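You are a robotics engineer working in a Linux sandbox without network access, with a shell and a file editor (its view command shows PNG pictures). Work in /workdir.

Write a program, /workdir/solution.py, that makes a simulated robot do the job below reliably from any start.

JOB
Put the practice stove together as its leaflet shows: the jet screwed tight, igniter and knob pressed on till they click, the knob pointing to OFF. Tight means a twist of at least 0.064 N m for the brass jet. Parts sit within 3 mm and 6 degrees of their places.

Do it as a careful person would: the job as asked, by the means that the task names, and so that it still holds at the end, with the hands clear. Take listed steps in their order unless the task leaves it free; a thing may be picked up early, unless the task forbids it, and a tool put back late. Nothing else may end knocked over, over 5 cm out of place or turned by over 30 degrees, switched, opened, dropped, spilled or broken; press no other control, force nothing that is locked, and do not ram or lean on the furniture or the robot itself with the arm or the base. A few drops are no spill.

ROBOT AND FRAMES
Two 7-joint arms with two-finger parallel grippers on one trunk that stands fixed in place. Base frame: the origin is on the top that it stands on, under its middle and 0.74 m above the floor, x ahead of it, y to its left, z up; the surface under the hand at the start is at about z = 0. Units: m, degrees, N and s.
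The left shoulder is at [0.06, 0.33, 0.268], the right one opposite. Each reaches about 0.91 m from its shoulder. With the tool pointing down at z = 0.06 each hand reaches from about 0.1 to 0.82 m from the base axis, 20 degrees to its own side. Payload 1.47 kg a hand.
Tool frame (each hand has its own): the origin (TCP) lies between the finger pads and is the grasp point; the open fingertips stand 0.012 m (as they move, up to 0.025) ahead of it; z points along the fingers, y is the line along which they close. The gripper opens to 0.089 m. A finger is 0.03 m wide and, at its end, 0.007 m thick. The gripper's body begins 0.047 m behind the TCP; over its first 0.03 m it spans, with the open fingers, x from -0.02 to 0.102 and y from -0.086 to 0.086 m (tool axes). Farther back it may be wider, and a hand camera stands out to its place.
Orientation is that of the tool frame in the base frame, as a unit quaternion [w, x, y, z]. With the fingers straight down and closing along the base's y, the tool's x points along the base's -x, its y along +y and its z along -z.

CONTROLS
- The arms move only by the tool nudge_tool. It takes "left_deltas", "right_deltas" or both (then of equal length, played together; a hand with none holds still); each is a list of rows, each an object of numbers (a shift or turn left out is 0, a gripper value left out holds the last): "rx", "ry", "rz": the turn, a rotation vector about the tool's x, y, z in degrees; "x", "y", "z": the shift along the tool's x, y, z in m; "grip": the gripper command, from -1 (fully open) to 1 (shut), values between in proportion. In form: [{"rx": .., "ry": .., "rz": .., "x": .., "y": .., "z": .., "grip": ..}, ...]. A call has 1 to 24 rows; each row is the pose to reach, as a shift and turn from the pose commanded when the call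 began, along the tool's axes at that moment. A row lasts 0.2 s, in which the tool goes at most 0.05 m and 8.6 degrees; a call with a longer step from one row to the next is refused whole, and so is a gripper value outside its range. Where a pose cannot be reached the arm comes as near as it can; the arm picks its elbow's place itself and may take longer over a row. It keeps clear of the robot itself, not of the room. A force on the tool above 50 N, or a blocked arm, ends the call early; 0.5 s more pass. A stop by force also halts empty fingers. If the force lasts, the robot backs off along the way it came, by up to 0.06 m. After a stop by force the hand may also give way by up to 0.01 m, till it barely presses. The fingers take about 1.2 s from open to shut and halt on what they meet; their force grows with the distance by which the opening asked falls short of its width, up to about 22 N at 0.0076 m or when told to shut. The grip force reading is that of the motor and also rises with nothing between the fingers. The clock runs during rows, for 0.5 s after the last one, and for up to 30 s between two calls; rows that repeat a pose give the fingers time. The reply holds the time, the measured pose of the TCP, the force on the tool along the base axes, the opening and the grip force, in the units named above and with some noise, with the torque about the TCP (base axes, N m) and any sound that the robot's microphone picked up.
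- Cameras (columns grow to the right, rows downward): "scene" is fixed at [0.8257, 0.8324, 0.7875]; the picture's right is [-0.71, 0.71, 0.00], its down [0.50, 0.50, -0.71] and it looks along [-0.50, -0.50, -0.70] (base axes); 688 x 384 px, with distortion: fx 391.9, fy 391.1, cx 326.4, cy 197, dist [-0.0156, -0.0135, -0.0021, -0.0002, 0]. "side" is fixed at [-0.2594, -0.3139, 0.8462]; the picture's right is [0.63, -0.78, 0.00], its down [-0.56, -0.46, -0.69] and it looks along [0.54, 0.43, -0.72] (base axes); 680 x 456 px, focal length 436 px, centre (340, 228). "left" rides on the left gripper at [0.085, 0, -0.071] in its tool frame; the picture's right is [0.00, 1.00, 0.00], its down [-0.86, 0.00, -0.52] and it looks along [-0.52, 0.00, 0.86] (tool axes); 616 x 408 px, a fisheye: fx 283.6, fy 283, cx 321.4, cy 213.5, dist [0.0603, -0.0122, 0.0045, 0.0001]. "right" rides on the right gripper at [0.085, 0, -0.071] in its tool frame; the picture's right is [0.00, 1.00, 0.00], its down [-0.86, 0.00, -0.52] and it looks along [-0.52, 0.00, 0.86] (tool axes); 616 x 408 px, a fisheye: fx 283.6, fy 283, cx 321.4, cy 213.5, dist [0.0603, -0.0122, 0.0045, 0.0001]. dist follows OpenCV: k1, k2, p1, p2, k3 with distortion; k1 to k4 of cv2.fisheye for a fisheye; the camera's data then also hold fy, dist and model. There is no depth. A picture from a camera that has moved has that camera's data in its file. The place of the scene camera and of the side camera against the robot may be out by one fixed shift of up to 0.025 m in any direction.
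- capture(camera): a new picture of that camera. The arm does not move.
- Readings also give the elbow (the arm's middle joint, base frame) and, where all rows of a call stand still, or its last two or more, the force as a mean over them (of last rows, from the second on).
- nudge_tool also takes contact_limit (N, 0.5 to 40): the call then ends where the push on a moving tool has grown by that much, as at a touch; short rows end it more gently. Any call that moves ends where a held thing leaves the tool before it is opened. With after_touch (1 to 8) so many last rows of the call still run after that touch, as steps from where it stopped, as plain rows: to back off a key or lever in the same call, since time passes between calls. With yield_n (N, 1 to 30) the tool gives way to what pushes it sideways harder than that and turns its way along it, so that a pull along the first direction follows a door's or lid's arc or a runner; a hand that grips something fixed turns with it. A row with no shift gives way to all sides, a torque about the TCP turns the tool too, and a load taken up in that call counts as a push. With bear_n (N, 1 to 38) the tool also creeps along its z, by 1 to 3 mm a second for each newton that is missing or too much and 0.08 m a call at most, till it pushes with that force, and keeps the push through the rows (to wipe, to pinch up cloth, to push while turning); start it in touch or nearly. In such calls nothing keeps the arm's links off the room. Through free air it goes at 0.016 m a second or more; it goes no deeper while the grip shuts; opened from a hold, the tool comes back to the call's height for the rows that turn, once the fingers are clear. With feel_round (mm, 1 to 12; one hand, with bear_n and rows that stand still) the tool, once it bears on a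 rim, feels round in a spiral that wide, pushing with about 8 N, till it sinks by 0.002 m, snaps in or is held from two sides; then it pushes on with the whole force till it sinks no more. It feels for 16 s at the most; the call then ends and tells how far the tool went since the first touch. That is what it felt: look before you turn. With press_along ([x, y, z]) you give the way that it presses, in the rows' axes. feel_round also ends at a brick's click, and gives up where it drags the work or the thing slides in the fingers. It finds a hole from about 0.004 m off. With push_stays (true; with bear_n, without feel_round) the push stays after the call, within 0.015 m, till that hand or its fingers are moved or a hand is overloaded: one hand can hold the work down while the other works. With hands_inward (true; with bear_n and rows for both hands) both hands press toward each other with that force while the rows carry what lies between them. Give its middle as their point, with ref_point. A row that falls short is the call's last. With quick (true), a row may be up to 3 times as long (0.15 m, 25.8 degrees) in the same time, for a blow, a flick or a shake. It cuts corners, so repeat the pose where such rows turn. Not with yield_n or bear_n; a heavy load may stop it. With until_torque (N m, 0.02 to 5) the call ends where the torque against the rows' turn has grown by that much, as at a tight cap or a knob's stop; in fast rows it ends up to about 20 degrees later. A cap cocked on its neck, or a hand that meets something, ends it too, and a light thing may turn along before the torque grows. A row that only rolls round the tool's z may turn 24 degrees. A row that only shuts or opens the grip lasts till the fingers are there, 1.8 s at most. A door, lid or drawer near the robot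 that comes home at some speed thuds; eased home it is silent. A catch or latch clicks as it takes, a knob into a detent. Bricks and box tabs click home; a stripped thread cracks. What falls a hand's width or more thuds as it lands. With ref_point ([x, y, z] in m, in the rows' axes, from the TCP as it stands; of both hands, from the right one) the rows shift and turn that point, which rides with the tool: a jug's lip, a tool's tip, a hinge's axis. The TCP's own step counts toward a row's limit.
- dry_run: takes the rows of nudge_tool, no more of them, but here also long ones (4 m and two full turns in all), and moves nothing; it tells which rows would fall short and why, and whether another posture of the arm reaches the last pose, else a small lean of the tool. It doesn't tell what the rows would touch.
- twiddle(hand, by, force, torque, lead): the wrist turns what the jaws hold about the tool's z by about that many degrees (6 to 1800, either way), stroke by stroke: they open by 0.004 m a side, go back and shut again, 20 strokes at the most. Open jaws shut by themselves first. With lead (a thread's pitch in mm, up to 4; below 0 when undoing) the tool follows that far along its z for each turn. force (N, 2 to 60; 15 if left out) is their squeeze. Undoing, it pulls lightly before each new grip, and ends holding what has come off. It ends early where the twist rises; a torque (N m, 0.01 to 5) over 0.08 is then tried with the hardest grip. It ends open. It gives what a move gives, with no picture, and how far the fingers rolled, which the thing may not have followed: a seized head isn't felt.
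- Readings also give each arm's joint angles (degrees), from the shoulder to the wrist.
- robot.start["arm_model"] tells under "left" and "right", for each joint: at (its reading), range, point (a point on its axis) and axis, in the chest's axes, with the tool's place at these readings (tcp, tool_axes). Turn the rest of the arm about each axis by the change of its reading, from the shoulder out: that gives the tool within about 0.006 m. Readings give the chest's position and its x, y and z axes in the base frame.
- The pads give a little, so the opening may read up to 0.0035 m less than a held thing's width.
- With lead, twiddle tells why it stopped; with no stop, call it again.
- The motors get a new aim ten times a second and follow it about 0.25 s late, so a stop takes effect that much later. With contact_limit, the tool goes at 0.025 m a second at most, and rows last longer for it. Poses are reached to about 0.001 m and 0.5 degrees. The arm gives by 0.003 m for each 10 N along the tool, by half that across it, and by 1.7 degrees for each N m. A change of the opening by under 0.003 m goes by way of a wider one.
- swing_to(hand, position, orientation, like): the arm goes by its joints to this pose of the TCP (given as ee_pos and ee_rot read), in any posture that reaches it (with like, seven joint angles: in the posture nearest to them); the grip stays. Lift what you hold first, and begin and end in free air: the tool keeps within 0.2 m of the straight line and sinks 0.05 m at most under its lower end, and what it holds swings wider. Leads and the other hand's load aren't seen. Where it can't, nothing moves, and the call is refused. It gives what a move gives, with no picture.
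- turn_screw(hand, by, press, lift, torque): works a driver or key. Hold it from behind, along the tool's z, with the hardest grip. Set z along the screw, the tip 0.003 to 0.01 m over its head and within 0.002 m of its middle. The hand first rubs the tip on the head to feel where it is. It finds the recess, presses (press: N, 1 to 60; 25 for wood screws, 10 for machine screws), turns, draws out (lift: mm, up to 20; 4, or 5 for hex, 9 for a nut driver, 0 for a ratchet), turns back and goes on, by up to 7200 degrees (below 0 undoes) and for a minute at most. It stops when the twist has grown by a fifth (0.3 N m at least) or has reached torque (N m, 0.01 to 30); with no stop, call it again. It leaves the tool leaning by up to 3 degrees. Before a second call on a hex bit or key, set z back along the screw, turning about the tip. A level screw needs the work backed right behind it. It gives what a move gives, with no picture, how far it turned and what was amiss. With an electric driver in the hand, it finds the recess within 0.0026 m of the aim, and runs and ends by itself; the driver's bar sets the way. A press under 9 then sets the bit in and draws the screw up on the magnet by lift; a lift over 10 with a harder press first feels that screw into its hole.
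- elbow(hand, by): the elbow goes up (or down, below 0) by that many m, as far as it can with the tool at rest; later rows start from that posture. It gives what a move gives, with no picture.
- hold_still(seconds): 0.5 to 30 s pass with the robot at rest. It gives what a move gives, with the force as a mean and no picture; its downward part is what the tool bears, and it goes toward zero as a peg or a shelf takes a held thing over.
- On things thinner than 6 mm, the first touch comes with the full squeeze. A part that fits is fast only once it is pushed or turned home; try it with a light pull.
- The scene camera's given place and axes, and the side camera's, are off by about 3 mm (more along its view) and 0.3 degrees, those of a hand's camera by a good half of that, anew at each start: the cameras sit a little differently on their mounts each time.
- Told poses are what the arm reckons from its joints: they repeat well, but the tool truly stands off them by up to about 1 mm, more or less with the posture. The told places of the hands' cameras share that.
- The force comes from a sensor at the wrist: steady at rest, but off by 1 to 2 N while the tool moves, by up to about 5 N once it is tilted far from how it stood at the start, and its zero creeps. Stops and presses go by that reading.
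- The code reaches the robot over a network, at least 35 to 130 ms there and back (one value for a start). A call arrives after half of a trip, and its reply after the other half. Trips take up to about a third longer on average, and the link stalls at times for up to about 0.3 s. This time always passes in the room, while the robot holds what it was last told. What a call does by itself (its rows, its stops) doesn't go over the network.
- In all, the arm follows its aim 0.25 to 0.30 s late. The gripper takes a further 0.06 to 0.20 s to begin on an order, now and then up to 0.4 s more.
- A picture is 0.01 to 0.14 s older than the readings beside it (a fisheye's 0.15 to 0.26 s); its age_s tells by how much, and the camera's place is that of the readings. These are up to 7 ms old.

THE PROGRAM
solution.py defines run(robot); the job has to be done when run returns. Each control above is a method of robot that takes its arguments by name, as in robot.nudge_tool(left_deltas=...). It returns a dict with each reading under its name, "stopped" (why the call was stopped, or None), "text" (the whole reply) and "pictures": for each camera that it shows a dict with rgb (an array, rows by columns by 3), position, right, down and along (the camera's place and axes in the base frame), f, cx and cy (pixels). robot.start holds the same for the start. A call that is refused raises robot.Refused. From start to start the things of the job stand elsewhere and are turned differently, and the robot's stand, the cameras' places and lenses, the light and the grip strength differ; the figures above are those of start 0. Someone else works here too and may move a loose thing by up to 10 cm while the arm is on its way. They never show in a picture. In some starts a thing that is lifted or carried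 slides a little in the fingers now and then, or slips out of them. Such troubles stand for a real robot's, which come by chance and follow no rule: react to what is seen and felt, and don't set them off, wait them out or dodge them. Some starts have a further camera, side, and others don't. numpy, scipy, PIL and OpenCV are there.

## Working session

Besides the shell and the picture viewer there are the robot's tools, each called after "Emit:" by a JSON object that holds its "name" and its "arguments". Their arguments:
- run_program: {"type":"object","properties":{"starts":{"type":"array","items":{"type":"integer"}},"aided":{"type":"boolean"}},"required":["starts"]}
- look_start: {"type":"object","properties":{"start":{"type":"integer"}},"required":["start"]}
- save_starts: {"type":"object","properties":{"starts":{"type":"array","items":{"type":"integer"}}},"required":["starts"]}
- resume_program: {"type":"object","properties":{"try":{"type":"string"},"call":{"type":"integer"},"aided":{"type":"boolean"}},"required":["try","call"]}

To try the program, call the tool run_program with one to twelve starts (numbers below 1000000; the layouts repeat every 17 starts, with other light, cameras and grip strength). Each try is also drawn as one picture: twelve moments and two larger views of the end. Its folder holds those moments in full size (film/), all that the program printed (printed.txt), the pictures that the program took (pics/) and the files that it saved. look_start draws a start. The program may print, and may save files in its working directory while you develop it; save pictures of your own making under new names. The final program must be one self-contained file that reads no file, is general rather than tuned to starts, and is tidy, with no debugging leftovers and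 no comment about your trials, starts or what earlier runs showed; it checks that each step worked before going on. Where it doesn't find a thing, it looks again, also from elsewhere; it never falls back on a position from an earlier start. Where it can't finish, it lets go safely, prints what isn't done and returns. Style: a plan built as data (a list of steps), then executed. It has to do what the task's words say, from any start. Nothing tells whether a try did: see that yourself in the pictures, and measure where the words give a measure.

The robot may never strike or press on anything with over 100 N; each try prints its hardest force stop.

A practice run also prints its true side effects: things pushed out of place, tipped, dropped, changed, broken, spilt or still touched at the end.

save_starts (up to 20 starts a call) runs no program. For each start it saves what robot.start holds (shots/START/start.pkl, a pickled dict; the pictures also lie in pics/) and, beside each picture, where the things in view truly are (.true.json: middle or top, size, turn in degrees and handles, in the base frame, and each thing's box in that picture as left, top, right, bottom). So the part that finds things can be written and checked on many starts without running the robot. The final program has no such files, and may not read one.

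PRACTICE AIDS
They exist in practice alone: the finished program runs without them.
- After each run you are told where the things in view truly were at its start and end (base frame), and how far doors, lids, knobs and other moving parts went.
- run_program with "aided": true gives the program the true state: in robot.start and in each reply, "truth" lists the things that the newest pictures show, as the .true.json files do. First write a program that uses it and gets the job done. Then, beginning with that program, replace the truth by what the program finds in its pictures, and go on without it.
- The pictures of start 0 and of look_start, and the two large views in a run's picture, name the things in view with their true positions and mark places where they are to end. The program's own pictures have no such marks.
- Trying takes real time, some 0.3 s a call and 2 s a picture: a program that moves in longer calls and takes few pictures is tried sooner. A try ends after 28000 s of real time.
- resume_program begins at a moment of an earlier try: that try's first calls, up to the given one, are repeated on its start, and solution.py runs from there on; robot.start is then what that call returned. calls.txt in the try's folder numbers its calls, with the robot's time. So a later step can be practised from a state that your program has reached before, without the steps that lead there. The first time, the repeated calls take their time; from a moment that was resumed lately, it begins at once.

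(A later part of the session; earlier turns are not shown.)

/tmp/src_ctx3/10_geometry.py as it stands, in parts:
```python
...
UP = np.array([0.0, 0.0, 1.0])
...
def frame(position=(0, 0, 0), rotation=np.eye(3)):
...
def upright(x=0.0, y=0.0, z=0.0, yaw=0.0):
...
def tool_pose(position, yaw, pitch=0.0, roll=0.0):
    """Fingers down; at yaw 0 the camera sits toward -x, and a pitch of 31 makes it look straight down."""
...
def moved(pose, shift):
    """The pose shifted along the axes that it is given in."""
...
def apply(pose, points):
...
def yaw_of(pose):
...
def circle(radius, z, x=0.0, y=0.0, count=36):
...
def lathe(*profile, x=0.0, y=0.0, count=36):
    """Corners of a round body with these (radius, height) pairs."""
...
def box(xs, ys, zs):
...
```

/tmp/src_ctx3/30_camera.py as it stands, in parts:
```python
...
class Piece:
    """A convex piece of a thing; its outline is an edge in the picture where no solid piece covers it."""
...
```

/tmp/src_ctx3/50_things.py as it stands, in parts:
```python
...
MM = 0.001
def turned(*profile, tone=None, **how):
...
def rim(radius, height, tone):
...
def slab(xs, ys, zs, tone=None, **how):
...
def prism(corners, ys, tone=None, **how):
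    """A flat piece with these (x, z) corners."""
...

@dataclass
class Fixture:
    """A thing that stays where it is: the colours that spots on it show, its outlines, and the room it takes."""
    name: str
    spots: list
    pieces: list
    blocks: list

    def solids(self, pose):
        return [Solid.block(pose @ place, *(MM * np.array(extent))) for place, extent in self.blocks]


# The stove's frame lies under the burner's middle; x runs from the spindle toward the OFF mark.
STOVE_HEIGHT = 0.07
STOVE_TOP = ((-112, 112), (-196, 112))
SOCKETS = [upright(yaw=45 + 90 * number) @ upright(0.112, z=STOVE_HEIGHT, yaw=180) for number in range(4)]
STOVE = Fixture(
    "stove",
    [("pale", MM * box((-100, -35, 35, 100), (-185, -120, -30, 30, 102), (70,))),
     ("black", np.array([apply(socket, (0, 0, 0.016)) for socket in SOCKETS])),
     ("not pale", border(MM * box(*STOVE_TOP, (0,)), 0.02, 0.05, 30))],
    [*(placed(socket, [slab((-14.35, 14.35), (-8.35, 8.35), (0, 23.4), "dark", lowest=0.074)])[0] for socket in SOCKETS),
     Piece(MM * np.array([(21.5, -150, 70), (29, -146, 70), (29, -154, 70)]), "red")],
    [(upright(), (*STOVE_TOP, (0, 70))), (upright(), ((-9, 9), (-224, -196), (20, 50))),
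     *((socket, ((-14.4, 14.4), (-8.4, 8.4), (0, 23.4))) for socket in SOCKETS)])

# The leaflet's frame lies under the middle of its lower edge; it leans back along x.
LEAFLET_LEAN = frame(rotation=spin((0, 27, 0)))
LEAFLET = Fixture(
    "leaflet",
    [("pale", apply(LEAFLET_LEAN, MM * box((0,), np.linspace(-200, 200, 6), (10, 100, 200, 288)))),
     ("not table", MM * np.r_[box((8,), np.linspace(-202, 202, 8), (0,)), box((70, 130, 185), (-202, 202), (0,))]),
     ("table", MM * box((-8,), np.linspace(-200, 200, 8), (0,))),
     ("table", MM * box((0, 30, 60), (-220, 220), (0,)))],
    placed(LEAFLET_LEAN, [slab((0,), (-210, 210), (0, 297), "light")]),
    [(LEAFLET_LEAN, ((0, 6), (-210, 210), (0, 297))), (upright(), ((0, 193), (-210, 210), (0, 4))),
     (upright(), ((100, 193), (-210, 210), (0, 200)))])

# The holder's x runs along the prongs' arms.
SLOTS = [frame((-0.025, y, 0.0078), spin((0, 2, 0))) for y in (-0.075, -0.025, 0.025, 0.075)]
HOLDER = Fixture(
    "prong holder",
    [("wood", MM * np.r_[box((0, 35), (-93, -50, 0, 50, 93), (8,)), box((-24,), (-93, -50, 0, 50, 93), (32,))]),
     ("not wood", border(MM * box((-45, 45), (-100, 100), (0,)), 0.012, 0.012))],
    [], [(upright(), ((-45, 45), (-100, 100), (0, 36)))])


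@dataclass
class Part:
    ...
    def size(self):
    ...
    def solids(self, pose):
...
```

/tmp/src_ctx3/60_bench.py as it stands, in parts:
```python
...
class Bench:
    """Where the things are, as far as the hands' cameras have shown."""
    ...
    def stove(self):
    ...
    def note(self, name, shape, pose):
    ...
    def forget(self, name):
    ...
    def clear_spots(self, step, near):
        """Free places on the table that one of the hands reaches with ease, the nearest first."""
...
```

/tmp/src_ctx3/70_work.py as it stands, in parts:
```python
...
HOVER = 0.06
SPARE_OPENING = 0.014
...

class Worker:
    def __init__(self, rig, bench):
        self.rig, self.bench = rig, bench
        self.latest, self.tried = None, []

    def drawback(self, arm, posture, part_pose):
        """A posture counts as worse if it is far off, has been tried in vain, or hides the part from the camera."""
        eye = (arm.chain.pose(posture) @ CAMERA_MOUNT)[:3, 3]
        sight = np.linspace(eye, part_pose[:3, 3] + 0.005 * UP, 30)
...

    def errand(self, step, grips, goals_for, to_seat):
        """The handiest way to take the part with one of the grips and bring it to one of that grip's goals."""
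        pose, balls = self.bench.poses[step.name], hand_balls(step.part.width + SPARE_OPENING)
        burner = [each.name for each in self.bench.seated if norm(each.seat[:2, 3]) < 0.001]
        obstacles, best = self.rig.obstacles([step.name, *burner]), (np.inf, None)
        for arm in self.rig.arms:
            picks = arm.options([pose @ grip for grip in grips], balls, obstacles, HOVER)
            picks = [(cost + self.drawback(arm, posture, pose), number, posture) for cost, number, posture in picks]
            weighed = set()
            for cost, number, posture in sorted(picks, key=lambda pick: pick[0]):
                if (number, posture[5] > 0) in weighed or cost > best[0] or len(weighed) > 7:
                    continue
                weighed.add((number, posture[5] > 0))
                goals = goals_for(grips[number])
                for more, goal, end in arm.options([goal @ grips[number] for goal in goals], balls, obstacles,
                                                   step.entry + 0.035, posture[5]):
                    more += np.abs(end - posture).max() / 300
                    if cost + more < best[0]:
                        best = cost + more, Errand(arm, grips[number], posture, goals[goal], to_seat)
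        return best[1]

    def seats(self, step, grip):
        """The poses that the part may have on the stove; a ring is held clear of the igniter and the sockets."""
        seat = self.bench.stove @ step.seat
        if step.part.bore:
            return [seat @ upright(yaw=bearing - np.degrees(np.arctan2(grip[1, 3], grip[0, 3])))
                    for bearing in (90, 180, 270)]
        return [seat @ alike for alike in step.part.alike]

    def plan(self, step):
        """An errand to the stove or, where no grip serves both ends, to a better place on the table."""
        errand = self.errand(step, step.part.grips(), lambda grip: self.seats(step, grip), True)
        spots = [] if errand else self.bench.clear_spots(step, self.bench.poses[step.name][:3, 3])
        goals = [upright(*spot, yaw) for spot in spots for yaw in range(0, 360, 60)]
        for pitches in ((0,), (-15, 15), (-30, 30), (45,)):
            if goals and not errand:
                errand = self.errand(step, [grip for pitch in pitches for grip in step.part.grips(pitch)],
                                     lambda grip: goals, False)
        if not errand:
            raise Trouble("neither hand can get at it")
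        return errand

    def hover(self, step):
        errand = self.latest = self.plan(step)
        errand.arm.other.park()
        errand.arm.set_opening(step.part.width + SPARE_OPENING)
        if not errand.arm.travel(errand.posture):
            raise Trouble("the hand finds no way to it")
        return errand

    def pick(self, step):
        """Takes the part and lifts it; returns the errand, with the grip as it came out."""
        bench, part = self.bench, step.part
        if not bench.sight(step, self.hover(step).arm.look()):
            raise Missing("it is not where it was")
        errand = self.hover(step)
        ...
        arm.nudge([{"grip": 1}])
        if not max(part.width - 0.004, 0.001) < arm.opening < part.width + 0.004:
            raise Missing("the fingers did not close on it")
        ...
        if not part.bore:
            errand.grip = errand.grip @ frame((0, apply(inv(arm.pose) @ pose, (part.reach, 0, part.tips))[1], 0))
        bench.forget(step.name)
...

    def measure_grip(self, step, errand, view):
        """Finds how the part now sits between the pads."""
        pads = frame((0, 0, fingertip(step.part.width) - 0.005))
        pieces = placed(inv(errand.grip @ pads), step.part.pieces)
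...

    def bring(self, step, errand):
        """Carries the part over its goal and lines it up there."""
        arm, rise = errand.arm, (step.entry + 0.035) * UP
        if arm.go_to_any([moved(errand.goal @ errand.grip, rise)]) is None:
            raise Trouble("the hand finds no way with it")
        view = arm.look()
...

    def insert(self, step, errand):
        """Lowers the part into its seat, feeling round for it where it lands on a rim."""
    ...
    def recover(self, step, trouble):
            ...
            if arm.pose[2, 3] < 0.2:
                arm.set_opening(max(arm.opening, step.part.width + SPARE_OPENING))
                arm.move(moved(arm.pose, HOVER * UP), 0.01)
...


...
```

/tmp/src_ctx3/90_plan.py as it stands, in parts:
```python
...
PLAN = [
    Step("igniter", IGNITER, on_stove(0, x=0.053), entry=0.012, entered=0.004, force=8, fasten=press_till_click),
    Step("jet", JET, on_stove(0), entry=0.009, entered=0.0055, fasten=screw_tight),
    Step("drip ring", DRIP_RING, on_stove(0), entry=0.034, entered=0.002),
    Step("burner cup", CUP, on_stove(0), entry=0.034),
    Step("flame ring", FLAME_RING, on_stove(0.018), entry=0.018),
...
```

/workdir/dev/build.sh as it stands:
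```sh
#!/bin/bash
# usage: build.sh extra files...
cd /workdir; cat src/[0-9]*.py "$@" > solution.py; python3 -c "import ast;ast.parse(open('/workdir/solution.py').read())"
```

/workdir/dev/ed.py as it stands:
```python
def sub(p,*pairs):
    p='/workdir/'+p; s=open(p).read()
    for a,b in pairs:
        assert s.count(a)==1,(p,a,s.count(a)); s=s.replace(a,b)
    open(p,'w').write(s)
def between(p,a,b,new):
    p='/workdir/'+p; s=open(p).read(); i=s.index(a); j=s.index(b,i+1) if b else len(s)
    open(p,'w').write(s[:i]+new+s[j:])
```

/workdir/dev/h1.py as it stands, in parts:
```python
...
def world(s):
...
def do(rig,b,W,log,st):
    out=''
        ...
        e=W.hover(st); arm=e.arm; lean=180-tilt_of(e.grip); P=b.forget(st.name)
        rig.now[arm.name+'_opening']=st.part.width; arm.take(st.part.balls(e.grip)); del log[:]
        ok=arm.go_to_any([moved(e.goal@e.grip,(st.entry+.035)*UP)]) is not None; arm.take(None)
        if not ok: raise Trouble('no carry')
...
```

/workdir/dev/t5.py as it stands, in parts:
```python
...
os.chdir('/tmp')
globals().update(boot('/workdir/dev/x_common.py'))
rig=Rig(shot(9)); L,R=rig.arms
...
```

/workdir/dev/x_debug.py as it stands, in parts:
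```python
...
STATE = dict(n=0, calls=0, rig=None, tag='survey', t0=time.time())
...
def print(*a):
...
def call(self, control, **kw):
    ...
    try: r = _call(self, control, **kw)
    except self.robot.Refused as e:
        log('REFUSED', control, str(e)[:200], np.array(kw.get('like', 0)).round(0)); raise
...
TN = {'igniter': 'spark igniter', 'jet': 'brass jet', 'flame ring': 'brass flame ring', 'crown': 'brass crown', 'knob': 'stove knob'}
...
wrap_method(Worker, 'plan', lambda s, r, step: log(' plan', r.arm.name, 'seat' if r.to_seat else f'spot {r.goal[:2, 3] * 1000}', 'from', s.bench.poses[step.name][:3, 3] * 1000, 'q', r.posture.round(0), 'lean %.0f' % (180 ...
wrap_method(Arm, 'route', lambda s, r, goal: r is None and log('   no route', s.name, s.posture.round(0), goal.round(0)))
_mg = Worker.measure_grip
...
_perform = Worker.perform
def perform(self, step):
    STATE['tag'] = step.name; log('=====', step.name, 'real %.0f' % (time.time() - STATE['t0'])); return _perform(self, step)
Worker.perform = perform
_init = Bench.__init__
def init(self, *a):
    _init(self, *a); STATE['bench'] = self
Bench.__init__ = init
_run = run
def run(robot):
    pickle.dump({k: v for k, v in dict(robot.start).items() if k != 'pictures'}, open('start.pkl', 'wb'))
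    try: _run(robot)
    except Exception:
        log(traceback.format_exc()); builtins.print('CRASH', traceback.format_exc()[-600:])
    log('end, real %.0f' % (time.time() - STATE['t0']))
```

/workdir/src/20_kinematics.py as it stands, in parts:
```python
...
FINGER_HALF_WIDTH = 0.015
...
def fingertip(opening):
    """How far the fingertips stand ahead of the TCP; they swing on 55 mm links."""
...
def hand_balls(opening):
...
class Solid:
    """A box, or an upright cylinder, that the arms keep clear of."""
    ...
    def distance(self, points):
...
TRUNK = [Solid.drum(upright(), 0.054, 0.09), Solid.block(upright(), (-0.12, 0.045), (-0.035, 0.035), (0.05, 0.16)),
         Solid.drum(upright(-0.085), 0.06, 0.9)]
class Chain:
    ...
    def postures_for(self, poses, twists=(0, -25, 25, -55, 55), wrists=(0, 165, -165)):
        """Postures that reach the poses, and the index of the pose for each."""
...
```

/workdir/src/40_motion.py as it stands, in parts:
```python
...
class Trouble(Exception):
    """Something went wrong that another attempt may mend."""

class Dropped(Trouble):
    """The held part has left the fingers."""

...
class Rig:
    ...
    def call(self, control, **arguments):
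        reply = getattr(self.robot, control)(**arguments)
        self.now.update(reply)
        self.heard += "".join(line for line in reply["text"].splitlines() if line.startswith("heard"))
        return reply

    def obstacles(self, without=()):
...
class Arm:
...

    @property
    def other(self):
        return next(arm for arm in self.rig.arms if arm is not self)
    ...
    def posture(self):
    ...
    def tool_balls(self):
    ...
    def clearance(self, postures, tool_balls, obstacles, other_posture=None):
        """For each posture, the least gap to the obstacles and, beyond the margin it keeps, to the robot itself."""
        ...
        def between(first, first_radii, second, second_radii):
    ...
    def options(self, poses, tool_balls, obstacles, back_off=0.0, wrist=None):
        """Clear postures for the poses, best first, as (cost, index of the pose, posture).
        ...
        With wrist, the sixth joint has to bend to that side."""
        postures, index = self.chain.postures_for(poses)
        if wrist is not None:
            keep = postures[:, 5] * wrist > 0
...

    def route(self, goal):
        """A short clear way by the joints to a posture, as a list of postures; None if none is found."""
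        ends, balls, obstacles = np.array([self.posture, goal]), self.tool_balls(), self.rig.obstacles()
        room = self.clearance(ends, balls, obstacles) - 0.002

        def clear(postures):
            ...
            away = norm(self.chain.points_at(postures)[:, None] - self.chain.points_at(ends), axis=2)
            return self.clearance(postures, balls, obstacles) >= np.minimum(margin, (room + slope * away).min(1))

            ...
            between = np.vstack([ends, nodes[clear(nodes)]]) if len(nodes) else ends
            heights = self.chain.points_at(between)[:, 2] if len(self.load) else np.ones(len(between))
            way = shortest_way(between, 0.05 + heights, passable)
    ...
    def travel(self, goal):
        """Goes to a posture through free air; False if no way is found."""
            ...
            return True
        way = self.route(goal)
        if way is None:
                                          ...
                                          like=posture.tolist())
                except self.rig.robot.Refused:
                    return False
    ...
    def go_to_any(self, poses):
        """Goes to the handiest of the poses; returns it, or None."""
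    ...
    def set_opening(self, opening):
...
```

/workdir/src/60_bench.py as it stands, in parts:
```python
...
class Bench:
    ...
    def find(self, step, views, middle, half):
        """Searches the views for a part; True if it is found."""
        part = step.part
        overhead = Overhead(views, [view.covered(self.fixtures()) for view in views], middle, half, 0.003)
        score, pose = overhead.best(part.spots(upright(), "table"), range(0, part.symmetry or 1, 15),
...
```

```bash
cd /workdir && cat /tmp/h1a.txt && cat > /tmp/e2.py <<'EOF'
import sys; sys.path.insert(0,'/workdir/dev')
from ed import *
between('src/50_things.py','@dataclass\nclass Part:','    @property\n    def corners','''@dataclass
class Hold:
    """The pads hold a part where it has this width: out from its axis by reach, with the fingertips at the
    height tips and the tool turned by one of the turns."""
    width: float
    tips: float
    reach: float = 0.0
    turns: tuple = (0,)


@dataclass
class Grip:
    """The tool's pose in the frame of the part, and the part's width between the pads."""
    tool: np.ndarray
    width: float


@dataclass
class Part:
    """A loose part, in a frame at the middle of its foot.

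    core holds points inside its material, bulk the drums (radius, height) and blocks that it fills, and bore the
    radius of its hole. It looks the same after a turn by symmetry degrees (0 if it is round). The first of its
    holds serves to mount it, the last to fetch it out of a tight place."""
    colour: str
    pieces: list
    core: np.ndarray
    bulk: list
    holds: list
    bore: float = 0.0
    symmetry: int = 0
    marks: list = field(default_factory=list)

''')
between('src/50_things.py','    def solids(self, pose):\n        if self is PRONG',None,'''    def solids(self, pose):
        return [(Solid.drum if len(each) == 2 else Solid.block)(pose, *(MM * np.array(each))) for each in self.bulk]

    def balls(self, tool):
        """Balls round the part in the frame of the tool that holds it."""
        points = np.unique(np.round(np.r_[self.corners, self.core] / 0.012) * 0.012, axis=0)
        return np.c_[apply(inv(tool), points), np.full(len(points), 0.009)]

    def grips(self, hold, pitch=0.0):
        """A leaning tool holds the part near the pads' lower corner."""
        aside = 0.0 if self.bore else np.clip(pitch / 15, -1, 1) * 0.008
        tips = hold.tips + (FINGER_HALF_WIDTH - abs(aside)) * abs(np.sin(np.radians(pitch)))
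        return [Grip(alike @ tool_pose((hold.reach, 0, tips), turn, pitch) @ frame((aside, 0, -fingertip(hold.width))),
                     hold.width) for alike in self.alike for turn in hold.turns]


ANY_TURN = tuple(range(0, 360, 15))
IGNITER = Part("white", [turned((6.5, 0), (6.5, 11.4), (3.3, 27.9), tone="any"), turned((1, 27), (1, 34))],
               MM * lathe((3, 6), (2, 14), (0, 22), count=4), [(6.5, 34)],
               [Hold(0.013, 0.005), Hold(0.013, 0.005, turns=(0, 15))])
JET = Part("brass",
           [Piece(MM * np.r_[apply(upright(yaw=30), lathe((8, 0), (8, 10.6), count=6)), lathe((3.1, 16))], "any"),
            rim(3.1, 16, "light")],
           MM * lathe((4, 4), (3, 10), count=6), [(8, 16)],
           [Hold(0.014, 0.003, turns=(90,)), Hold(0.015, 0.003, turns=(0, 15, 30, 45))], symmetry=60)
DRIP_RING = Part("not table",
                 [rim(88.5, 13.2, "any"), rim(86.3, 13.2, "dark"), rim(65.8, 3.1, "dark"), turned((86, 0), solid=False)],
                 MM * lathe((72, 5), (83, 10), count=16), [(88.5, 13.2)], [Hold(0.003, 0.006, 0.087, (90, -90))],
                 bore=0.066)
CUP = Part("grey",
           [turned((43.7, 0), (43.7, 23.6)), rim(43.7, 23.6, "any"), rim(36.3, 23.6, "any"), rim(13.9, 35.5, "any"),
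            rim(9.5, 35.5, "dark"), slab((40, 57.6), (8.3, 11.7), (0, 11.8), "any"),
            slab((40, 57.6), (-11.7, -8.3), (0, 11.8), "any")],
           MM * np.r_[lathe((40, 22), (25, 12), count=12), box((48, 52, 56), (-10, 10), (11,))],
           [(43.7, 23.6), (14, 35.5), ((40, 57.6), (-12, 12), (0, 12))],
           [Hold(0.0275, 0.018, turns=ANY_TURN[::2]), Hold(0.0275, 0.018, turns=ANY_TURN)], symmetry=360)
FLAME_RING = Part("brass", [rim(45.8, 17.2, "any"), rim(30.2, 17.2, "any"), turned((35, 0), (45.8, 6), solid=False)],
                  MM * lathe((34, 13), (42, 13), count=12), [(45.8, 17.2)], [Hold(0.019, 0.009, 0.0365, (90, -90))],
                  bore=0.03)
COVER = Part("black",
             [turned((48.2, 5.8), (48.2, 9.5), tone="any"), rim(25.2, 9.7, "any"), turned((29, 0), solid=False)],
             MM * lathe((30, 8), (44, 8), count=12), [(48.2, 9.7)], [Hold(0.028, 0.005, 0.034, (90, -90))], bore=0.025)
CROWN = Part("brass", [turned((19.8, 0), (19.8, 22), tone="any"), rim(19.8, 22, "any"), rim(12.2, 22, "any")],
             MM * lathe((16, 12), (16, 19), count=10), [(19.8, 22)], [Hold(0.04, 0.014), Hold(0.04, 0.012, turns=(0, 15))])
CAP = Part("black", [turned((21.5, 5.7), (21.5, 10.5), (10, 13), tone="dark"), turned((11, 0), solid=False)],
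           MM * lathe((8, 8), (17, 8), count=10), [(21.5, 13)], [Hold(0.043, 0.004), Hold(0.043, 0.004, turns=(0, 15))])
PRONG = Part("black",
             [prism([(-10, 0), (10, 0), (10, 71.7), (-4, 71.7), (-10, 65)], (-5, 5), "dark"),
              prism([(0, 49.2), (72.4, 65.3), (72.4, 71.7), (0, 71.7)], (-5, 5), "dark")],
             MM * np.r_[box((-5, 5), (0,), (38, 51, 64)), box(np.linspace(16, 70, 6), (0,), (68,))],
             [((-10, 10), (-5, 5), (0, 71.7)), ((0, 72.4), (-5, 5), (49, 71.7))],
             [Hold(0.01, 0.054, 0.008, (0, 180))], symmetry=360)
KNOB = Part("red",
            [turned((18.9, 0), (18.9, 7.9), tone="red"),
             prism([(-17.7, 6), (17.7, 6), (17.7, 24.4), (15.5, 26.9), (-15.5, 26.9), (-17.7, 24.4)], (-5.9, 5.9), "red"),
             slab((2.7, 15.9), (-1.7, 1.7), (26.9,), "light", solid=False)],
            MM * np.r_[circle(14, 5, count=10), box((-14, -7), (-3, 3), (24,))], [(18.9, 26.9)],
            [Hold(0.013, 0.013, turns=(0, 180)), Hold(0.0378, 0.002, turns=ANY_TURN)], symmetry=360,
            marks=[("lightest", MM * box((6, 10, 14), (0,), (27,)))])

''')
between('src/70_work.py','@dataclass\nclass Errand','class Worker','''@dataclass
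class Errand:
    """One arm, hovering in this posture, takes a part with a grip and brings it to a goal."""
    arm: Arm
    grip: np.ndarray
    width: float
    posture: np.ndarray
    goal: np.ndarray
    to_seat: bool


''')
sub('src/70_work.py',
('''hand_balls(step.part.width + SPARE_OPENING)
''','''hand_balls(grips[0].width + SPARE_OPENING)
'''),
('[pose @ grip for grip in grips]','[pose @ grip.tool for grip in grips]'),
('''                goals = goals_for(grips[number])
                for more, goal, end in arm.options([goal @ grips[number] for goal in goals], balls, obstacles,''',
'''                grip = grips[number]
                goals = goals_for(grip.tool)
                for more, goal, end in arm.options([goal @ grip.tool for goal in goals], balls, obstacles,'''),
('Errand(arm, grips[number], posture,','Errand(arm, grip.tool, grip.width, posture,'),
('''        errand = self.errand(step, step.part.grips(), lambda''','''        part = step.part
        errand = self.errand(step, part.grips(part.holds[0]), lambda'''),
('''        for pitches in ((0,), (-15, 15), (-30, 30), (45,)):
            if goals and not errand:
                errand = self.errand(step, [grip for pitch in pitches for grip in step.part.grips(pitch)],
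''','''        for pitches, hold in itertools.product(((0,), (-15, 15), (-30, 30), (45,)), part.holds):
            if goals and not errand:
                errand = self.errand(step, [grip for pitch in pitches for grip in part.grips(hold, pitch)],
'''),
('errand.arm.set_opening(step.part.width + SPARE_OPENING)','errand.arm.set_opening(errand.width + SPARE_OPENING)'),
('max(part.width - 0.004, 0.001) < arm.opening < part.width + 0.004','max(errand.width - 0.004, 0.001) < arm.opening < errand.width + 0.004'),
('(part.reach, 0, part.tips))[1]','part.core.mean(0))[1]'),
('fingertip(step.part.width) - 0.005','fingertip(errand.width) - 0.005'),
('arm.set_opening(max(arm.opening, step.part.width + SPARE_OPENING))','arm.set_opening(max(arm.opening, step.part.holds[0].width + SPARE_OPENING))'),
)
sub('src/40_motion.py',('''        postures, index = self.chain.postures_for(poses)
        if wrist''','''        centres = np.array([apply(pose, tool_balls[:, :3]) for pose in poses])
        gaps = np.min([solid.distance(centres) - tool_balls[:, 3] for solid in TRUNK + obstacles], axis=(0, 2))
        if gaps.max() < 0.002:
            return []
        postures, index = self.chain.postures_for(np.array(poses)[gaps >= 0.002])
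        index = np.flatnonzero(gaps >= 0.002)[index]
        if wrist'''))
sub('dev/h1.py',("=st.part.width;","=e.width;"))
EOF
python3 /tmp/e2.py && cd dev && pkill -f h1.py; (timeout 400 python3 h1.py 5 6 0 > /tmp/h1a.txt 2>&1 &) ; timeout 400 python3 h1.py 8 7 2 > /tmp/h1b.txt 2>&1; sleep 5; cat /tmp/h1a.txt /tmp/h1b.txt
```

```text
0 37s l5/6 |lF[lean 0 from [165. 201.]]27/16 l0/6 |l12/8 |l[lean 15 from [240. 419.]]12/1 l0/4 |l0/6 |l0/5 |l0/4 |l1/7 |l3/6 |r2/9 |r1/4 |r0/4 |l[lean 45 from [115. 215.]]40/9 r0/4 
2 29s l[lean 30 from [138. 399.]]10/3 l5/7 |l[lean 30 from [130. 237.]]14/8 l5/4 |l12/9 |r1/5 |l0/6 |r1/4 |r0/8 |r1/7 |r2/5 |r5/7 |r0/5 |r0/3 |rF[lean 45 from [  90. -231.]]10/4 l0/3 
5 18s r22/7 |r1/6 |l0/6 |l0/4 |l0/8 |l1/4 |r0/3 |r1/7 |r2/5 |r5/7 |r0/5 |r0/3 |r[lean 0 from [124.  12.]]14/5 r0/3 
6 21s l5/3 |l[lean 0 from [471. 143.]]14/3 l5/4 |l0/6 |r1/5 |l0/7 |r1/5 |r[lean 15 from [  97. -149.]]10/4 r0/4 |l[lean 15 from [ 187. -220.]]8/2 l1/5 |r2/5 |r5/7 |r0/5 |r0/3 |l0/2 
0 23s l5/6 |lF[lean 0 from [165. 201.]]22/18 l5/5 |l14/8 |l[lean 15 from [240. 419.]]12/1 l0/4 |l0/6 |l0/5 |l0/4 |l1/7 |l3/6 |r2/9 |r1/4 |r0/4 |lF[lean 0 from [115. 215.]]9/5 r1/3 
8 17s r0/3 |**jet [120. -15.]: neither hand can get at it**|l12/5 |r1/5 |l0/8 |r1/5 |r0/6 |rF8/6 |r12/7 |r12/7 |r0/6 |l1/5 |rF8/11 
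7 14s lF7/6 |r5/4 |l0/6 |l0/4 |l0/8 |rF10/13 |r0/6 |l1/4 |r0/4 |r5/7 |r0/5 |r0/3 |l0/6 
2 27s l[lean 30 from [138. 399.]]10/3 l5/7 |lF[lean 15 from [130. 237.]]14/7 l5/4 |l12/9 |r1/5 |l0/6 |r1/4 |r0/8 |r1/7 |r2/5 |r5/7 |r0/5 |r0/3 |r[lean 30 from [  90. -231.]]10/6 r0/5 
```

```bash
cd /workdir && cat > /tmp/e3.py <<'EOF'
import sys; sys.path.insert(0,'/workdir/dev')
from ed import *
sub('src/70_work.py',('((0,), (-15, 15), (-30, 30), (45,))','((0,), (-8, 8, -15, 15), (-22, 22, -30, 30), (38, 45))'))
EOF
python3 /tmp/e3.py; cd dev; cat > h3.py <<'EOF'
# random placement test: put one part anywhere plausible, and see whether it can be fetched
from h1 import *
rng=np.random.default_rng(int(sys.argv[1])); bad=0
for k in range(int(sys.argv[2])):
    s=int(rng.integers(17)); rig,b,W,log=world(s); n=int(rng.choice([0,0,1,1,2,3,4,5,6,7,12,12])); st=PLAN[n]
    if st.name not in b.poses: continue
    for e in PLAN[:n]: b.note(e.name,e.part,b.stove@e.seat); b.seated.append(e)
    P=b.forget(st.name); r=st.part.size[0]
    for _ in range(100):
        a=rng.uniform(0,6.28); d=rng.uniform(.06,.1); Q=upright(P[0,3]+d*np.cos(a),P[1,3]+d*np.sin(a),0,rng.uniform(0,360))
        p=Q[:3,3]+.003*UP
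        if min(so.distance(p) for so in rig.obstacles()+TRUNK[:1])>r+.012 and min(norm(p[:2]-x.chain.shoulder[:2]) for x in rig.arms)>.085+r: break
    b.note(st.name,st.part,Q); t0=time.time()
    try: o=do(rig,b,W,log,st)
    except Trouble as e: o=f'** {e}'
    if '*' in o or 'lean' in o: print(s,st.name,Q[:2,3]*1000,'stove',b.stove[:2,3]*1000,o,'%.0fs'%(time.time()-t0),flush=True)
print('done',k+1)
EOF
(timeout 500 python3 h3.py 1 80 > /tmp/h1a.txt 2>&1 &) ; timeout 100 python3 h1.py 8;  timeout 420 python3 h3.py 2 80 > /tmp/h1b.txt 2>&1; sleep 5; cat /tmp/h1a.txt /tmp/h1b.txt
```

```text
8 13s r0/3 |l[lean 8 from [120. -15.]]21/9 l5/8 |l12/5 |r1/5 |l0/8 |r1/5 |r0/6 |rF8/6 |r12/7 |r12/7 |r0/6 |l1/5 |rF8/11 
16 igniter [105. -57.] stove [320.  30.] l[lean 15 from [105. -57.]]21/7 l5/4  3s
13 knob [   9. -198.] stove [320. 130.] ** no carry 18s
9 crown cap [ 265. -366.] stove [320. 130.] r[lean 15 from [ 265. -366.]]7/1 r0/5  3s
16 jet [185. -19.] stove [320.  30.] r[lean 0 from [185. -19.]]21/6 r5/4  2s
6 jet [476.  59.] stove [320. 130.] r[lean 0 from [476.  59.]]14/5 r5/8  2s
16 crown [ 162. -272.] stove [320.  30.] rF[lean 15 from [ 162. -272.]]10/4 r0/7  2s
9 jet [187. 257.] stove [320. 130.] lF[lean 0 from [187. 257.]]16/10 l5/4  4s
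13 igniter [159. 485.] stove [320. 130.] l[lean 15 from [159. 485.]]9/2 l5/9  2s
13 igniter [230. 446.] stove [320. 130.] l[lean 15 from [230. 446.]]10/3 l5/7  3s
13 burner cup [255. 367.] stove [320. 130.] l[lean 15 from [255. 367.]]12/2 l0/4  2s
2 igniter [203. 421.] stove [320. 130.] l[lean 15 from [203. 421.]]9/2 l5/7  2s
10 crown cap [87. 17.] stove [320.  30.] ** neither hand can get at it 1s
6 burner cup [260. 394.] stove [320. 130.] l[lean 15 from [260. 394.]]12/1 l0/4  2s
11 jet [ 93. 225.] stove [320. 229.] l[lean 30 from [ 93. 225.]]11/4 l0/4  2s
8 burner cup [195. 264.] stove [270.  80.] lF[lean 0 from [195. 264.]]17/12 l0/7  4s
2 igniter [ 87. 440.] stove [320. 130.] ** no carry 1s
4 crown cap [119. 232.] stove [320. 130.] l[lean 30 from [119. 232.]]21/7 l0/3  3s
5 knob [68. 56.] stove [320. 130.] r[lean 30 from [68. 56.]]8/5 l0/3  2s
done 80
8 knob [ 164. -249.] stove [270.  80.] rF[lean 0 from [ 164. -249.]]17/14 r0/5  2s
8 crown [ 230. -414.] stove [270.  80.] r[lean 15 from [ 230. -414.]]10/2 r0/6  2s
4 crown cap [ 87. 154.] stove [320. 130.] r[lean 8 from [ 87. 154.]]14/3 r0/3  3s
16 jet [ 99. -77.] stove [320.  30.] l[lean 0 from [ 99. -77.]]14/2 l5/4  1s
0 jet [186. 281.] stove [320. 229.] lF[lean 0 from [186. 281.]]21/12 l5/4  4s
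14 knob [167. 105.] stove [320.  30.] ** loop 4s
6 knob [176. -73.] stove [320. 130.] l[lean 0 from [176. -73.]]14/3 l0/4  2s
3 jet [459.  56.] stove [320. 130.] l[lean 0 from [459.  56.]]14/3 l5/5  1s
2 jet [174. 301.] stove [320. 130.] lF[lean 15 from [174. 301.]]14/4 l5/5  3s
13 knob [ 165. -182.] stove [320. 130.] r[lean 15 from [ 165. -182.]]10/3 r0/3  2s
3 jet [484. 205.] stove [320. 130.] l[lean 0 from [484. 205.]]9/4 l5/7  1s
2 igniter [172. 318.] stove [320. 130.] lF[lean 15 from [172. 318.]]14/4 l5/3  3s
14 igniter [453.  10.] stove [320.  30.] l[lean 0 from [453.  10.]]14/3 l5/2  2s
16 jet [ 165. -198.] stove [320.  30.] l[lean 8 from [ 165. -198.]]14/5 l1/6  2s
16 jet [182. -12.] stove [320.  30.] r[lean 0 from [182. -12.]]21/6 r5/5  2s
7 knob [ 186. -355.] stove [320.  30.] ** loop 8s
6 crown [  33. -209.] stove [320. 130.] rF[lean 0 from [  33. -209.]]15/15 r0/6  3s
14 igniter [ 454. -146.] stove [320.  30.] r[lean 0 from [ 454. -146.]]14/4 r5/6  2s
14 knob [71. 73.] stove [320.  30.] r[lean 30 from [71. 73.]]22/6 l12/5  2s
done 80
```

```bash
cd /workdir/dev && cat > h4.py <<'EOF'
from h1 import *
def case(s,name,x,y,yaws):
  for yaw in yaws:
    rig,b,W,log=world(s); n=[e.name for e in PLAN].index(name); st=PLAN[n]
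    for e in PLAN[:n]: b.note(e.name,e.part,b.stove@e.seat); b.seated.append(e)
    b.note(name,st.part,upright(x/1000,y/1000,0,yaw))
    P0=W.plan
    def plan(step):
        e=P0(step); H.append((e.arm.name,e.to_seat,e.goal[:2,3]*1000,round(yaw_of(e.goal)),e.posture.round())); return e
    W.plan=plan; H=[]
    try: o=do(rig,b,W,log,st)
    except Trouble as e: o=f'** {e} {H}'
    print(s,name,yaw,o)
case(14,'knob',167,105,range(0,180,30)); case(7,'knob',186,-355,range(0,180,30)); case(13,'knob',9,-198,range(0,180,30)); case(2,'igniter',87,440,[0,10,20])
EOF
timeout 500 python3 h4.py
```

```text
14 knob 0 r[lean 0 from [167. 105.]]7/1 r12/4 
14 knob 30 r12/6 
14 knob 60 r[lean 0 from [167. 105.]]7/1 r12/4 
14 knob 90 r[lean 0 from [167. 105.]]31/7 l6/6 
14 knob 120 ** loop [('right', False, array([120.,  70.]), 120, array([ 76.,   9.,   0., 132.,  -0.,  39., -89.])), ('right', False, array([120.,  70.]), 120, array([ 81.,   1.,   0., 141.,  -0.,  37., -84.])), ('right', False, array([120.,  70.]), 120, array([ 81.,   1.,   0., 141.,  -0.,  37., -84.]))]
14 knob 150 r12/6 
7 knob 0 ** loop [('right', False, array([120.,  70.]), 120, array([ 77., -62., -55., 174., 127., -66., -48.])), ('left', False, array([120.,  70.]), 120, array([  77.,  -26.,    0.,  168.,    0.,   38., -118.])), ('left', False, array([120.,  70.]), 120, array([  77.,  -26.,    0.,  168.,    0.,   38., -118.]))]
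7 knob 30 rF9/8 
7 knob 60 rF[lean 0 from [ 186. -355.]]31/11 l12/5 
7 knob 90 rF[lean 0 from [ 186. -355.]]19/8 l0/4 
7 knob 120 rF0/6 
7 knob 150 rF[lean 0 from [ 186. -355.]]19/8 l0/4 
13 knob 0 rF16/9 
13 knob 30 rF16/9 
13 knob 60 rF16/9 
13 knob 90 rF16/9 
13 knob 120 ** no carry [('left', False, array([ 300., -230.]), 180, array([  73.,   17.,   25.,  124.,  -30.,   33., -119.]))]
13 knob 150 rF16/12 
2 igniter 0 lF[lean 15 from [ 87. 440.]]9/2 l5/9 
2 igniter 10 lF[lean 15 from [ 87. 440.]]9/2 l5/9 
2 igniter 20 ** no carry [('left', False, array([210., 610.]), -120, array([-53., -13.,   0., 162., 168., -45., -24.]))]
```

```bash
cd /workdir && grep -rhoE "stopped[^;]{0,120}" runs/*/printed.txt runs/*/calls.txt runs/*/log.txt 2>/dev/null | sed -E 's/row [0-9]+/row N/; s/(left|right) hand/H/' | sort | uniq -c | sort -rn | head -20; ls runs/015_start15; cat runs/015_start15/printed.txt | cut -c1-250 | tail -40
```

```text
     29 stopped in row N (H): the force on the tool changed by as much as was asked
     29 stopped in row N (H): the force on the tool changed by as muc | []
     27 stopped in row N (H): it sank and bears again, or is held from two sides
      8 stopped in row N (H): the force on the tool changed by as mu | []
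      7 stopped in row N (H): the force on the tool changed by as much | []
      4 stopped in row N (H): the held thing left the tool
      2 stopped in row N (H): the force on the tool changed by as muc | ['heard: snap']
      2 stopped in row N (H): the force on the tool changed by as mu | ['heard: snap']
      2 stopped in row N (H): it sank and bears again, or is held fro | ['the right tool went since the first touch: [-0.0015,
      2 stopped in row N (H): it sank and bears again, or is held fro | ['the right tool went since the first touch: [-0.0009,
      1 stopped: the twist at the wrist rose to the torque asked for']
      1 stopped', 'text', 'clock', 'left_ee_pos', 'left_ee_rot', 'left_force', 'left_torque', 'left_opening', 'left_gripper_force', 'le
      1 stopped in row N (H): it sank and bears again, or is held from | ['the left tool went since the first touch: [0.0037, 0
      1 stopped in row N (H): it sank and bears again, or is held from | ['the left tool went since the first touch: [0.0027, 0
      1 stopped in row N (H): it sank and bears again, or is held from | ['the left tool went since the first touch: [0.0012, 0
      1 stopped in row N (H): it sank and bears again, or is held from | ['the left tool went since the first touch: [0.0012, -
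      1 stopped in row N (H): it sank and bears again, or is held from | ['the left tool went since the first touch: [0.0008, -
      1 stopped in row N (H): it sank and bears again, or is held from | ['the left tool went since the first touch: [0.0002, 0
      1 stopped in row N (H): it sank and bears again, or is held from | ['the left tool went since the first touch: [-0.0054, 
      1 stopped in row N (H): it sank and bears again, or is held from | ['the left tool went since the first touch: [-0.0028, 
calls.txt
cup_done.pkl
cup_down.pkl
cup_held.pkl
cup_in.pkl
cup_near.pkl
cup_over.pkl
cup_pre.pkl
cup_touch.pkl
drip_done.pkl
drip_down.pkl
drip_held.pkl
drip_in.pkl
drip_near.pkl
drip_over.pkl
drip_pre.pkl
drip_touch.pkl
film
film.png
flame_down.pkl
flame_held.pkl
flame_pre.pkl
igniter_done.pkl
igniter_down.pkl
igniter_held.pkl
igniter_in.pkl
igniter_near.pkl
igniter_over.pkl
igniter_pre.pkl
igniter_touch.pkl
jet_done.pkl
jet_down.pkl
jet_held.pkl
jet_in.pkl
jet_near.pkl
jet_over.pkl
jet_pre.pkl
jet_touch.pkl
log.txt
pics
printed.txt
solution.py
```

```bash
cd /workdir && cat > /tmp/e4.py <<'EOF'
import sys; sys.path.insert(0,'/workdir/dev')
from ed import *
sub('src/40_motion.py',
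('''    def route(self, goal):
        """A short clear way by the joints to a posture, as a list of postures; None if none is found."""
        ends, balls, obstacles = np.array([self.posture, goal]), self.tool_balls(), self.rig.obstacles()
        room = self.clearance(ends, balls, obstacles) - 0.002
''','''    def route(self, start, goal, balls, obstacles, other_posture=None, low=False):
        """A short clear way by the joints to a posture, as a list of postures; None if none is found."""
        ends = np.array([start, goal])
        room = self.clearance(ends, balls, obstacles, other_posture) - 0.002
'''),
('''            return self.clearance(postures, balls, obstacles) >= np.minimum(margin, (room + slope * away).min(1))''',
'''            needed = np.minimum(margin, (room + slope * away).min(1))
            return self.clearance(postures, balls, obstacles, other_posture) >= needed'''),
('if len(self.load) else np.ones(len(between))','if low else np.ones(len(between))'),
('way = self.route(goal)','way = self.route(self.posture, goal, self.tool_balls(), self.rig.obstacles(), low=len(self.load))'),
('''                except self.rig.robot.Refused:''','''                except Refusal:'''),
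('''        reply = getattr(self.robot, control)(**arguments)
''','''        try:
            reply = getattr(self.robot, control)(**arguments)
        except self.robot.Refused as refusal:
            raise Refusal(f"{control} was refused: {refusal}") from refusal
'''),
('''class Dropped(Trouble):''','''class Refusal(Trouble):
    """The robot does not take a call."""


class Dropped(Trouble):'''))
between('src/70_work.py','    def errand(self','    def seats(','''    def errands(self, step, pose, grips, goals_for, to_seat):
        """Ways to take the part at this pose with one of the grips and bring it to one of that grip's goals.

        The handiest come first."""
        balls, found = hand_balls(grips[0].width + SPARE_OPENING), []
        burner = [each.name for each in self.bench.seated if norm(each.seat[:2, 3]) < 0.001]
        obstacles = self.rig.obstacles([step.name, *burner])
        for arm in self.rig.arms:
            picks = arm.options([pose @ grip.tool for grip in grips], balls, obstacles, HOVER)
            picks = [(cost + self.drawback(arm, posture, pose), number, posture) for cost, number, posture in picks]
            weighed = set()
            for cost, number, posture in sorted(picks, key=lambda pick: pick[0]):
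                if (number, posture[5] > 0) in weighed or len(weighed) > 7:
                    continue
                weighed.add((number, posture[5] > 0))
                grip = grips[number]
                goals = goals_for(grip.tool)
                ends = arm.options([goal @ grip.tool for goal in goals], balls, obstacles, step.entry + 0.035, posture[5])
                found += [(cost + more + np.abs(end - posture).max() / 300,
                           Errand(arm, grip.tool, grip.width, posture, end, goals[goal], to_seat))
                          for more, goal, end in ends]
        return [errand for _, errand in sorted(found, key=lambda each: each[0])]

    def first_passable(self, step, errands, leads_on=lambda goal: True):
        """The first of the errands for which the hand finds its way with the part."""
        failed = []
        for errand in errands:
            if len(failed) < 4 and not any(errand.posture is posture for posture in failed) and leads_on(errand.goal):
                balls = np.vstack([hand_balls(errand.width), step.part.balls(errand.grip)])
                if errand.arm.route(errand.posture, errand.end, balls, self.rig.obstacles([step.name]),
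                                    errand.arm.other.rest):
                    return errand
                failed.append(errand.posture)
        return None

''')
between('src/70_work.py','    def plan(self','    def hover(','''    def to_seat(self, step, pose):
        return self.errands(step, pose, step.part.grips(step.part.holds[0]), lambda grip: self.seats(step, grip), True)

    def plan(self, step):
        """An errand to the stove or, where no grip serves both ends, to a better place on the table."""
        part, pose = step.part, self.bench.poses[step.name]
        errand = self.first_passable(step, self.to_seat(step, pose))
        if errand:
            return errand
        goals = [upright(*spot, yaw) for spot in self.bench.clear_spots(step, pose[:3, 3]) for yaw in range(0, 360, 60)]
        serves = {}

        def leads_on(goal):
            if id(goal) not in serves:
                serves[id(goal)] = bool(self.to_seat(step, goal))
            return serves[id(goal)]

        for pitches, hold in itertools.product(((0,), (-8, 8, -15, 15), (-22, 22, -30, 30), (38, 45)), part.holds):
            grips = [grip for pitch in pitches for grip in part.grips(hold, pitch)]
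            errand = goals and self.first_passable(step, self.errands(step, pose, grips, lambda _: goals, False), leads_on)
            if errand:
                return errand
        raise Trouble("neither hand can get at it")

''')
sub('src/70_work.py',('    posture: np.ndarray\n','    posture: np.ndarray\n    end: np.ndarray\n'),
('One arm, hovering in this posture, takes a part with a grip and brings it to a goal.','An arm hovers in a posture, takes a part with a grip, and brings it by the posture end to a goal.'))
sub('dev/x_debug.py',("lambda s, r, goal: r is None and log('   no route', s.name, s.posture.round(0), goal.round(0))","lambda s, r, a, goal, *x, **k: r is None and log('   no route', s.name, a.round(0), goal.round(0))"),
("except self.robot.Refused as e:","except Refusal as e:"))
EOF
python3 /tmp/e4.py; cd dev; (timeout 500 python3 h1.py 0 1 2 3 4 > /tmp/h1a.txt 2>&1 &) ; timeout 500 python3 h4.py; cat /tmp/h1a.txt
```

```text
14 knob 0 r[lean 0 from [167. 105.]]7/1 r12/4 
14 knob 30 r12/6 
14 knob 60 r[lean 0 from [167. 105.]]7/1 r12/4 
14 knob 90 r[lean 0 from [167. 105.]]31/7 l6/6 
14 knob 120 r[lean 0 from [167. 105.]]22/8 r12/6 
14 knob 150 r12/6 
7 knob 0 rF[lean 0 from [ 186. -355.]]19/8 l0/4 
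7 knob 30 rF9/8 
7 knob 60 rF[lean 0 from [ 186. -355.]]31/11 l12/5 
7 knob 90 rF[lean 0 from [ 186. -355.]]19/8 l0/4 
7 knob 120 rF0/6 
7 knob 150 rF[lean 0 from [ 186. -355.]]19/8 l0/4 
13 knob 0 rF16/9 
13 knob 30 rF16/9 
13 knob 60 rF16/9 
13 knob 90 rF16/9 
13 knob 120 l[lean 15 from [   9. -198.]]21/7 l0/3 
13 knob 150 rF16/12 
2 igniter 0 lF[lean 15 from [ 87. 440.]]9/2 l5/9 
2 igniter 10 lF[lean 15 from [ 87. 440.]]9/2 l5/9 
2 igniter 20 ** no carry [('left', False, array([210., 610.]), -120, array([-53., -13.,   0., 162., 168., -45., -24.]))]
0 21s l5/6 |lF[lean 0 from [165. 201.]]22/18 l5/5 |l14/8 |l[lean 15 from [240. 419.]]12/1 l0/4 |l0/6 |l0/5 |l0/4 |l1/7 |l3/6 |r2/9 |r1/4 |r0/4 |lF[lean 0 from [115. 215.]]9/5 r1/3 
1 29s r5/5 |l[lean 30 from [ -4. 238.]]16/12 l5/6 |l0/7 |r5/10 |l0/11 |rF15/9 |rF16/12 |r[lean 30 from [ 135. -405.]]15/8 r5/7 |r6/6 |l16/10 |r0/6 |r0/4 |r0/3 
```

```bash
cd /workdir && cat > /tmp/e5.py <<'EOF'
import sys; sys.path.insert(0,'/workdir/dev')
from ed import *
sub('src/70_work.py',
('''        arm, rise = errand.arm, (step.entry + 0.035) * UP
        if arm.go_to_any([moved(errand.goal @ errand.grip, rise)]) is None:
''','''        arm, over = errand.arm, moved(errand.goal @ errand.grip, (step.entry + 0.035) * UP)
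        if not arm.travel(errand.end) and arm.go_to_any([over]) is None:
'''))
sub('dev/h1.py',("ok=arm.go_to_any(","ok=arm.travel(e.end) or arm.go_to_any("))
sub('dev/x_debug.py',
('''    STATE['tag'] = step.name; log('=====', step.name, 'real %.0f' % (time.time() - STATE['t0'])); return _perform(self, step)
''','''    STATE['tag'] = step.name; log('=====', step.name, 'real %.0f' % (time.time() - STATE['t0']))
    if not globals().get('GO_ON'): return _perform(self, step)
    try: _perform(self, step)
    except Trouble as e:
        print('SKIPPED', step.name, e)
        if any(a.held_width is not None for a in self.rig.arms): raise
_find = Bench.find
def find(self, step, *a, **k):
    n = TN.get(step.name, step.name.rstrip(' 1234'))
    log('  TRUTH', [(t['centre'], t['size'], t['tilt'], t['yaw']) for t in self.rig.now.get('truth') or [] if t['name'] == n])
    return _find(self, step, *a, **k)
Bench.find = find
_check = Arm.check
def check(self, reply):
    try: return _check(self, reply)
    except Dropped:
        log('  DROP at', self.pose[:3, 3] * 1000, 'open %.1f' % (self.opening * 1000), reply['text'][:300].replace('\\n', ' / ')); raise
Arm.check = check
'''))
EOF
python3 /tmp/e5.py; echo "GO_ON = True" > dev/x_on.py; dev/build.sh dev/x_debug.py dev/x_on.py; cd dev; (nohup python3 h1.py 2 3 4 5 6 7 8 9 10 11 12 13 14 15 16 > /tmp/h1a.txt 2>&1 &)
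```

```text
(no output)
```

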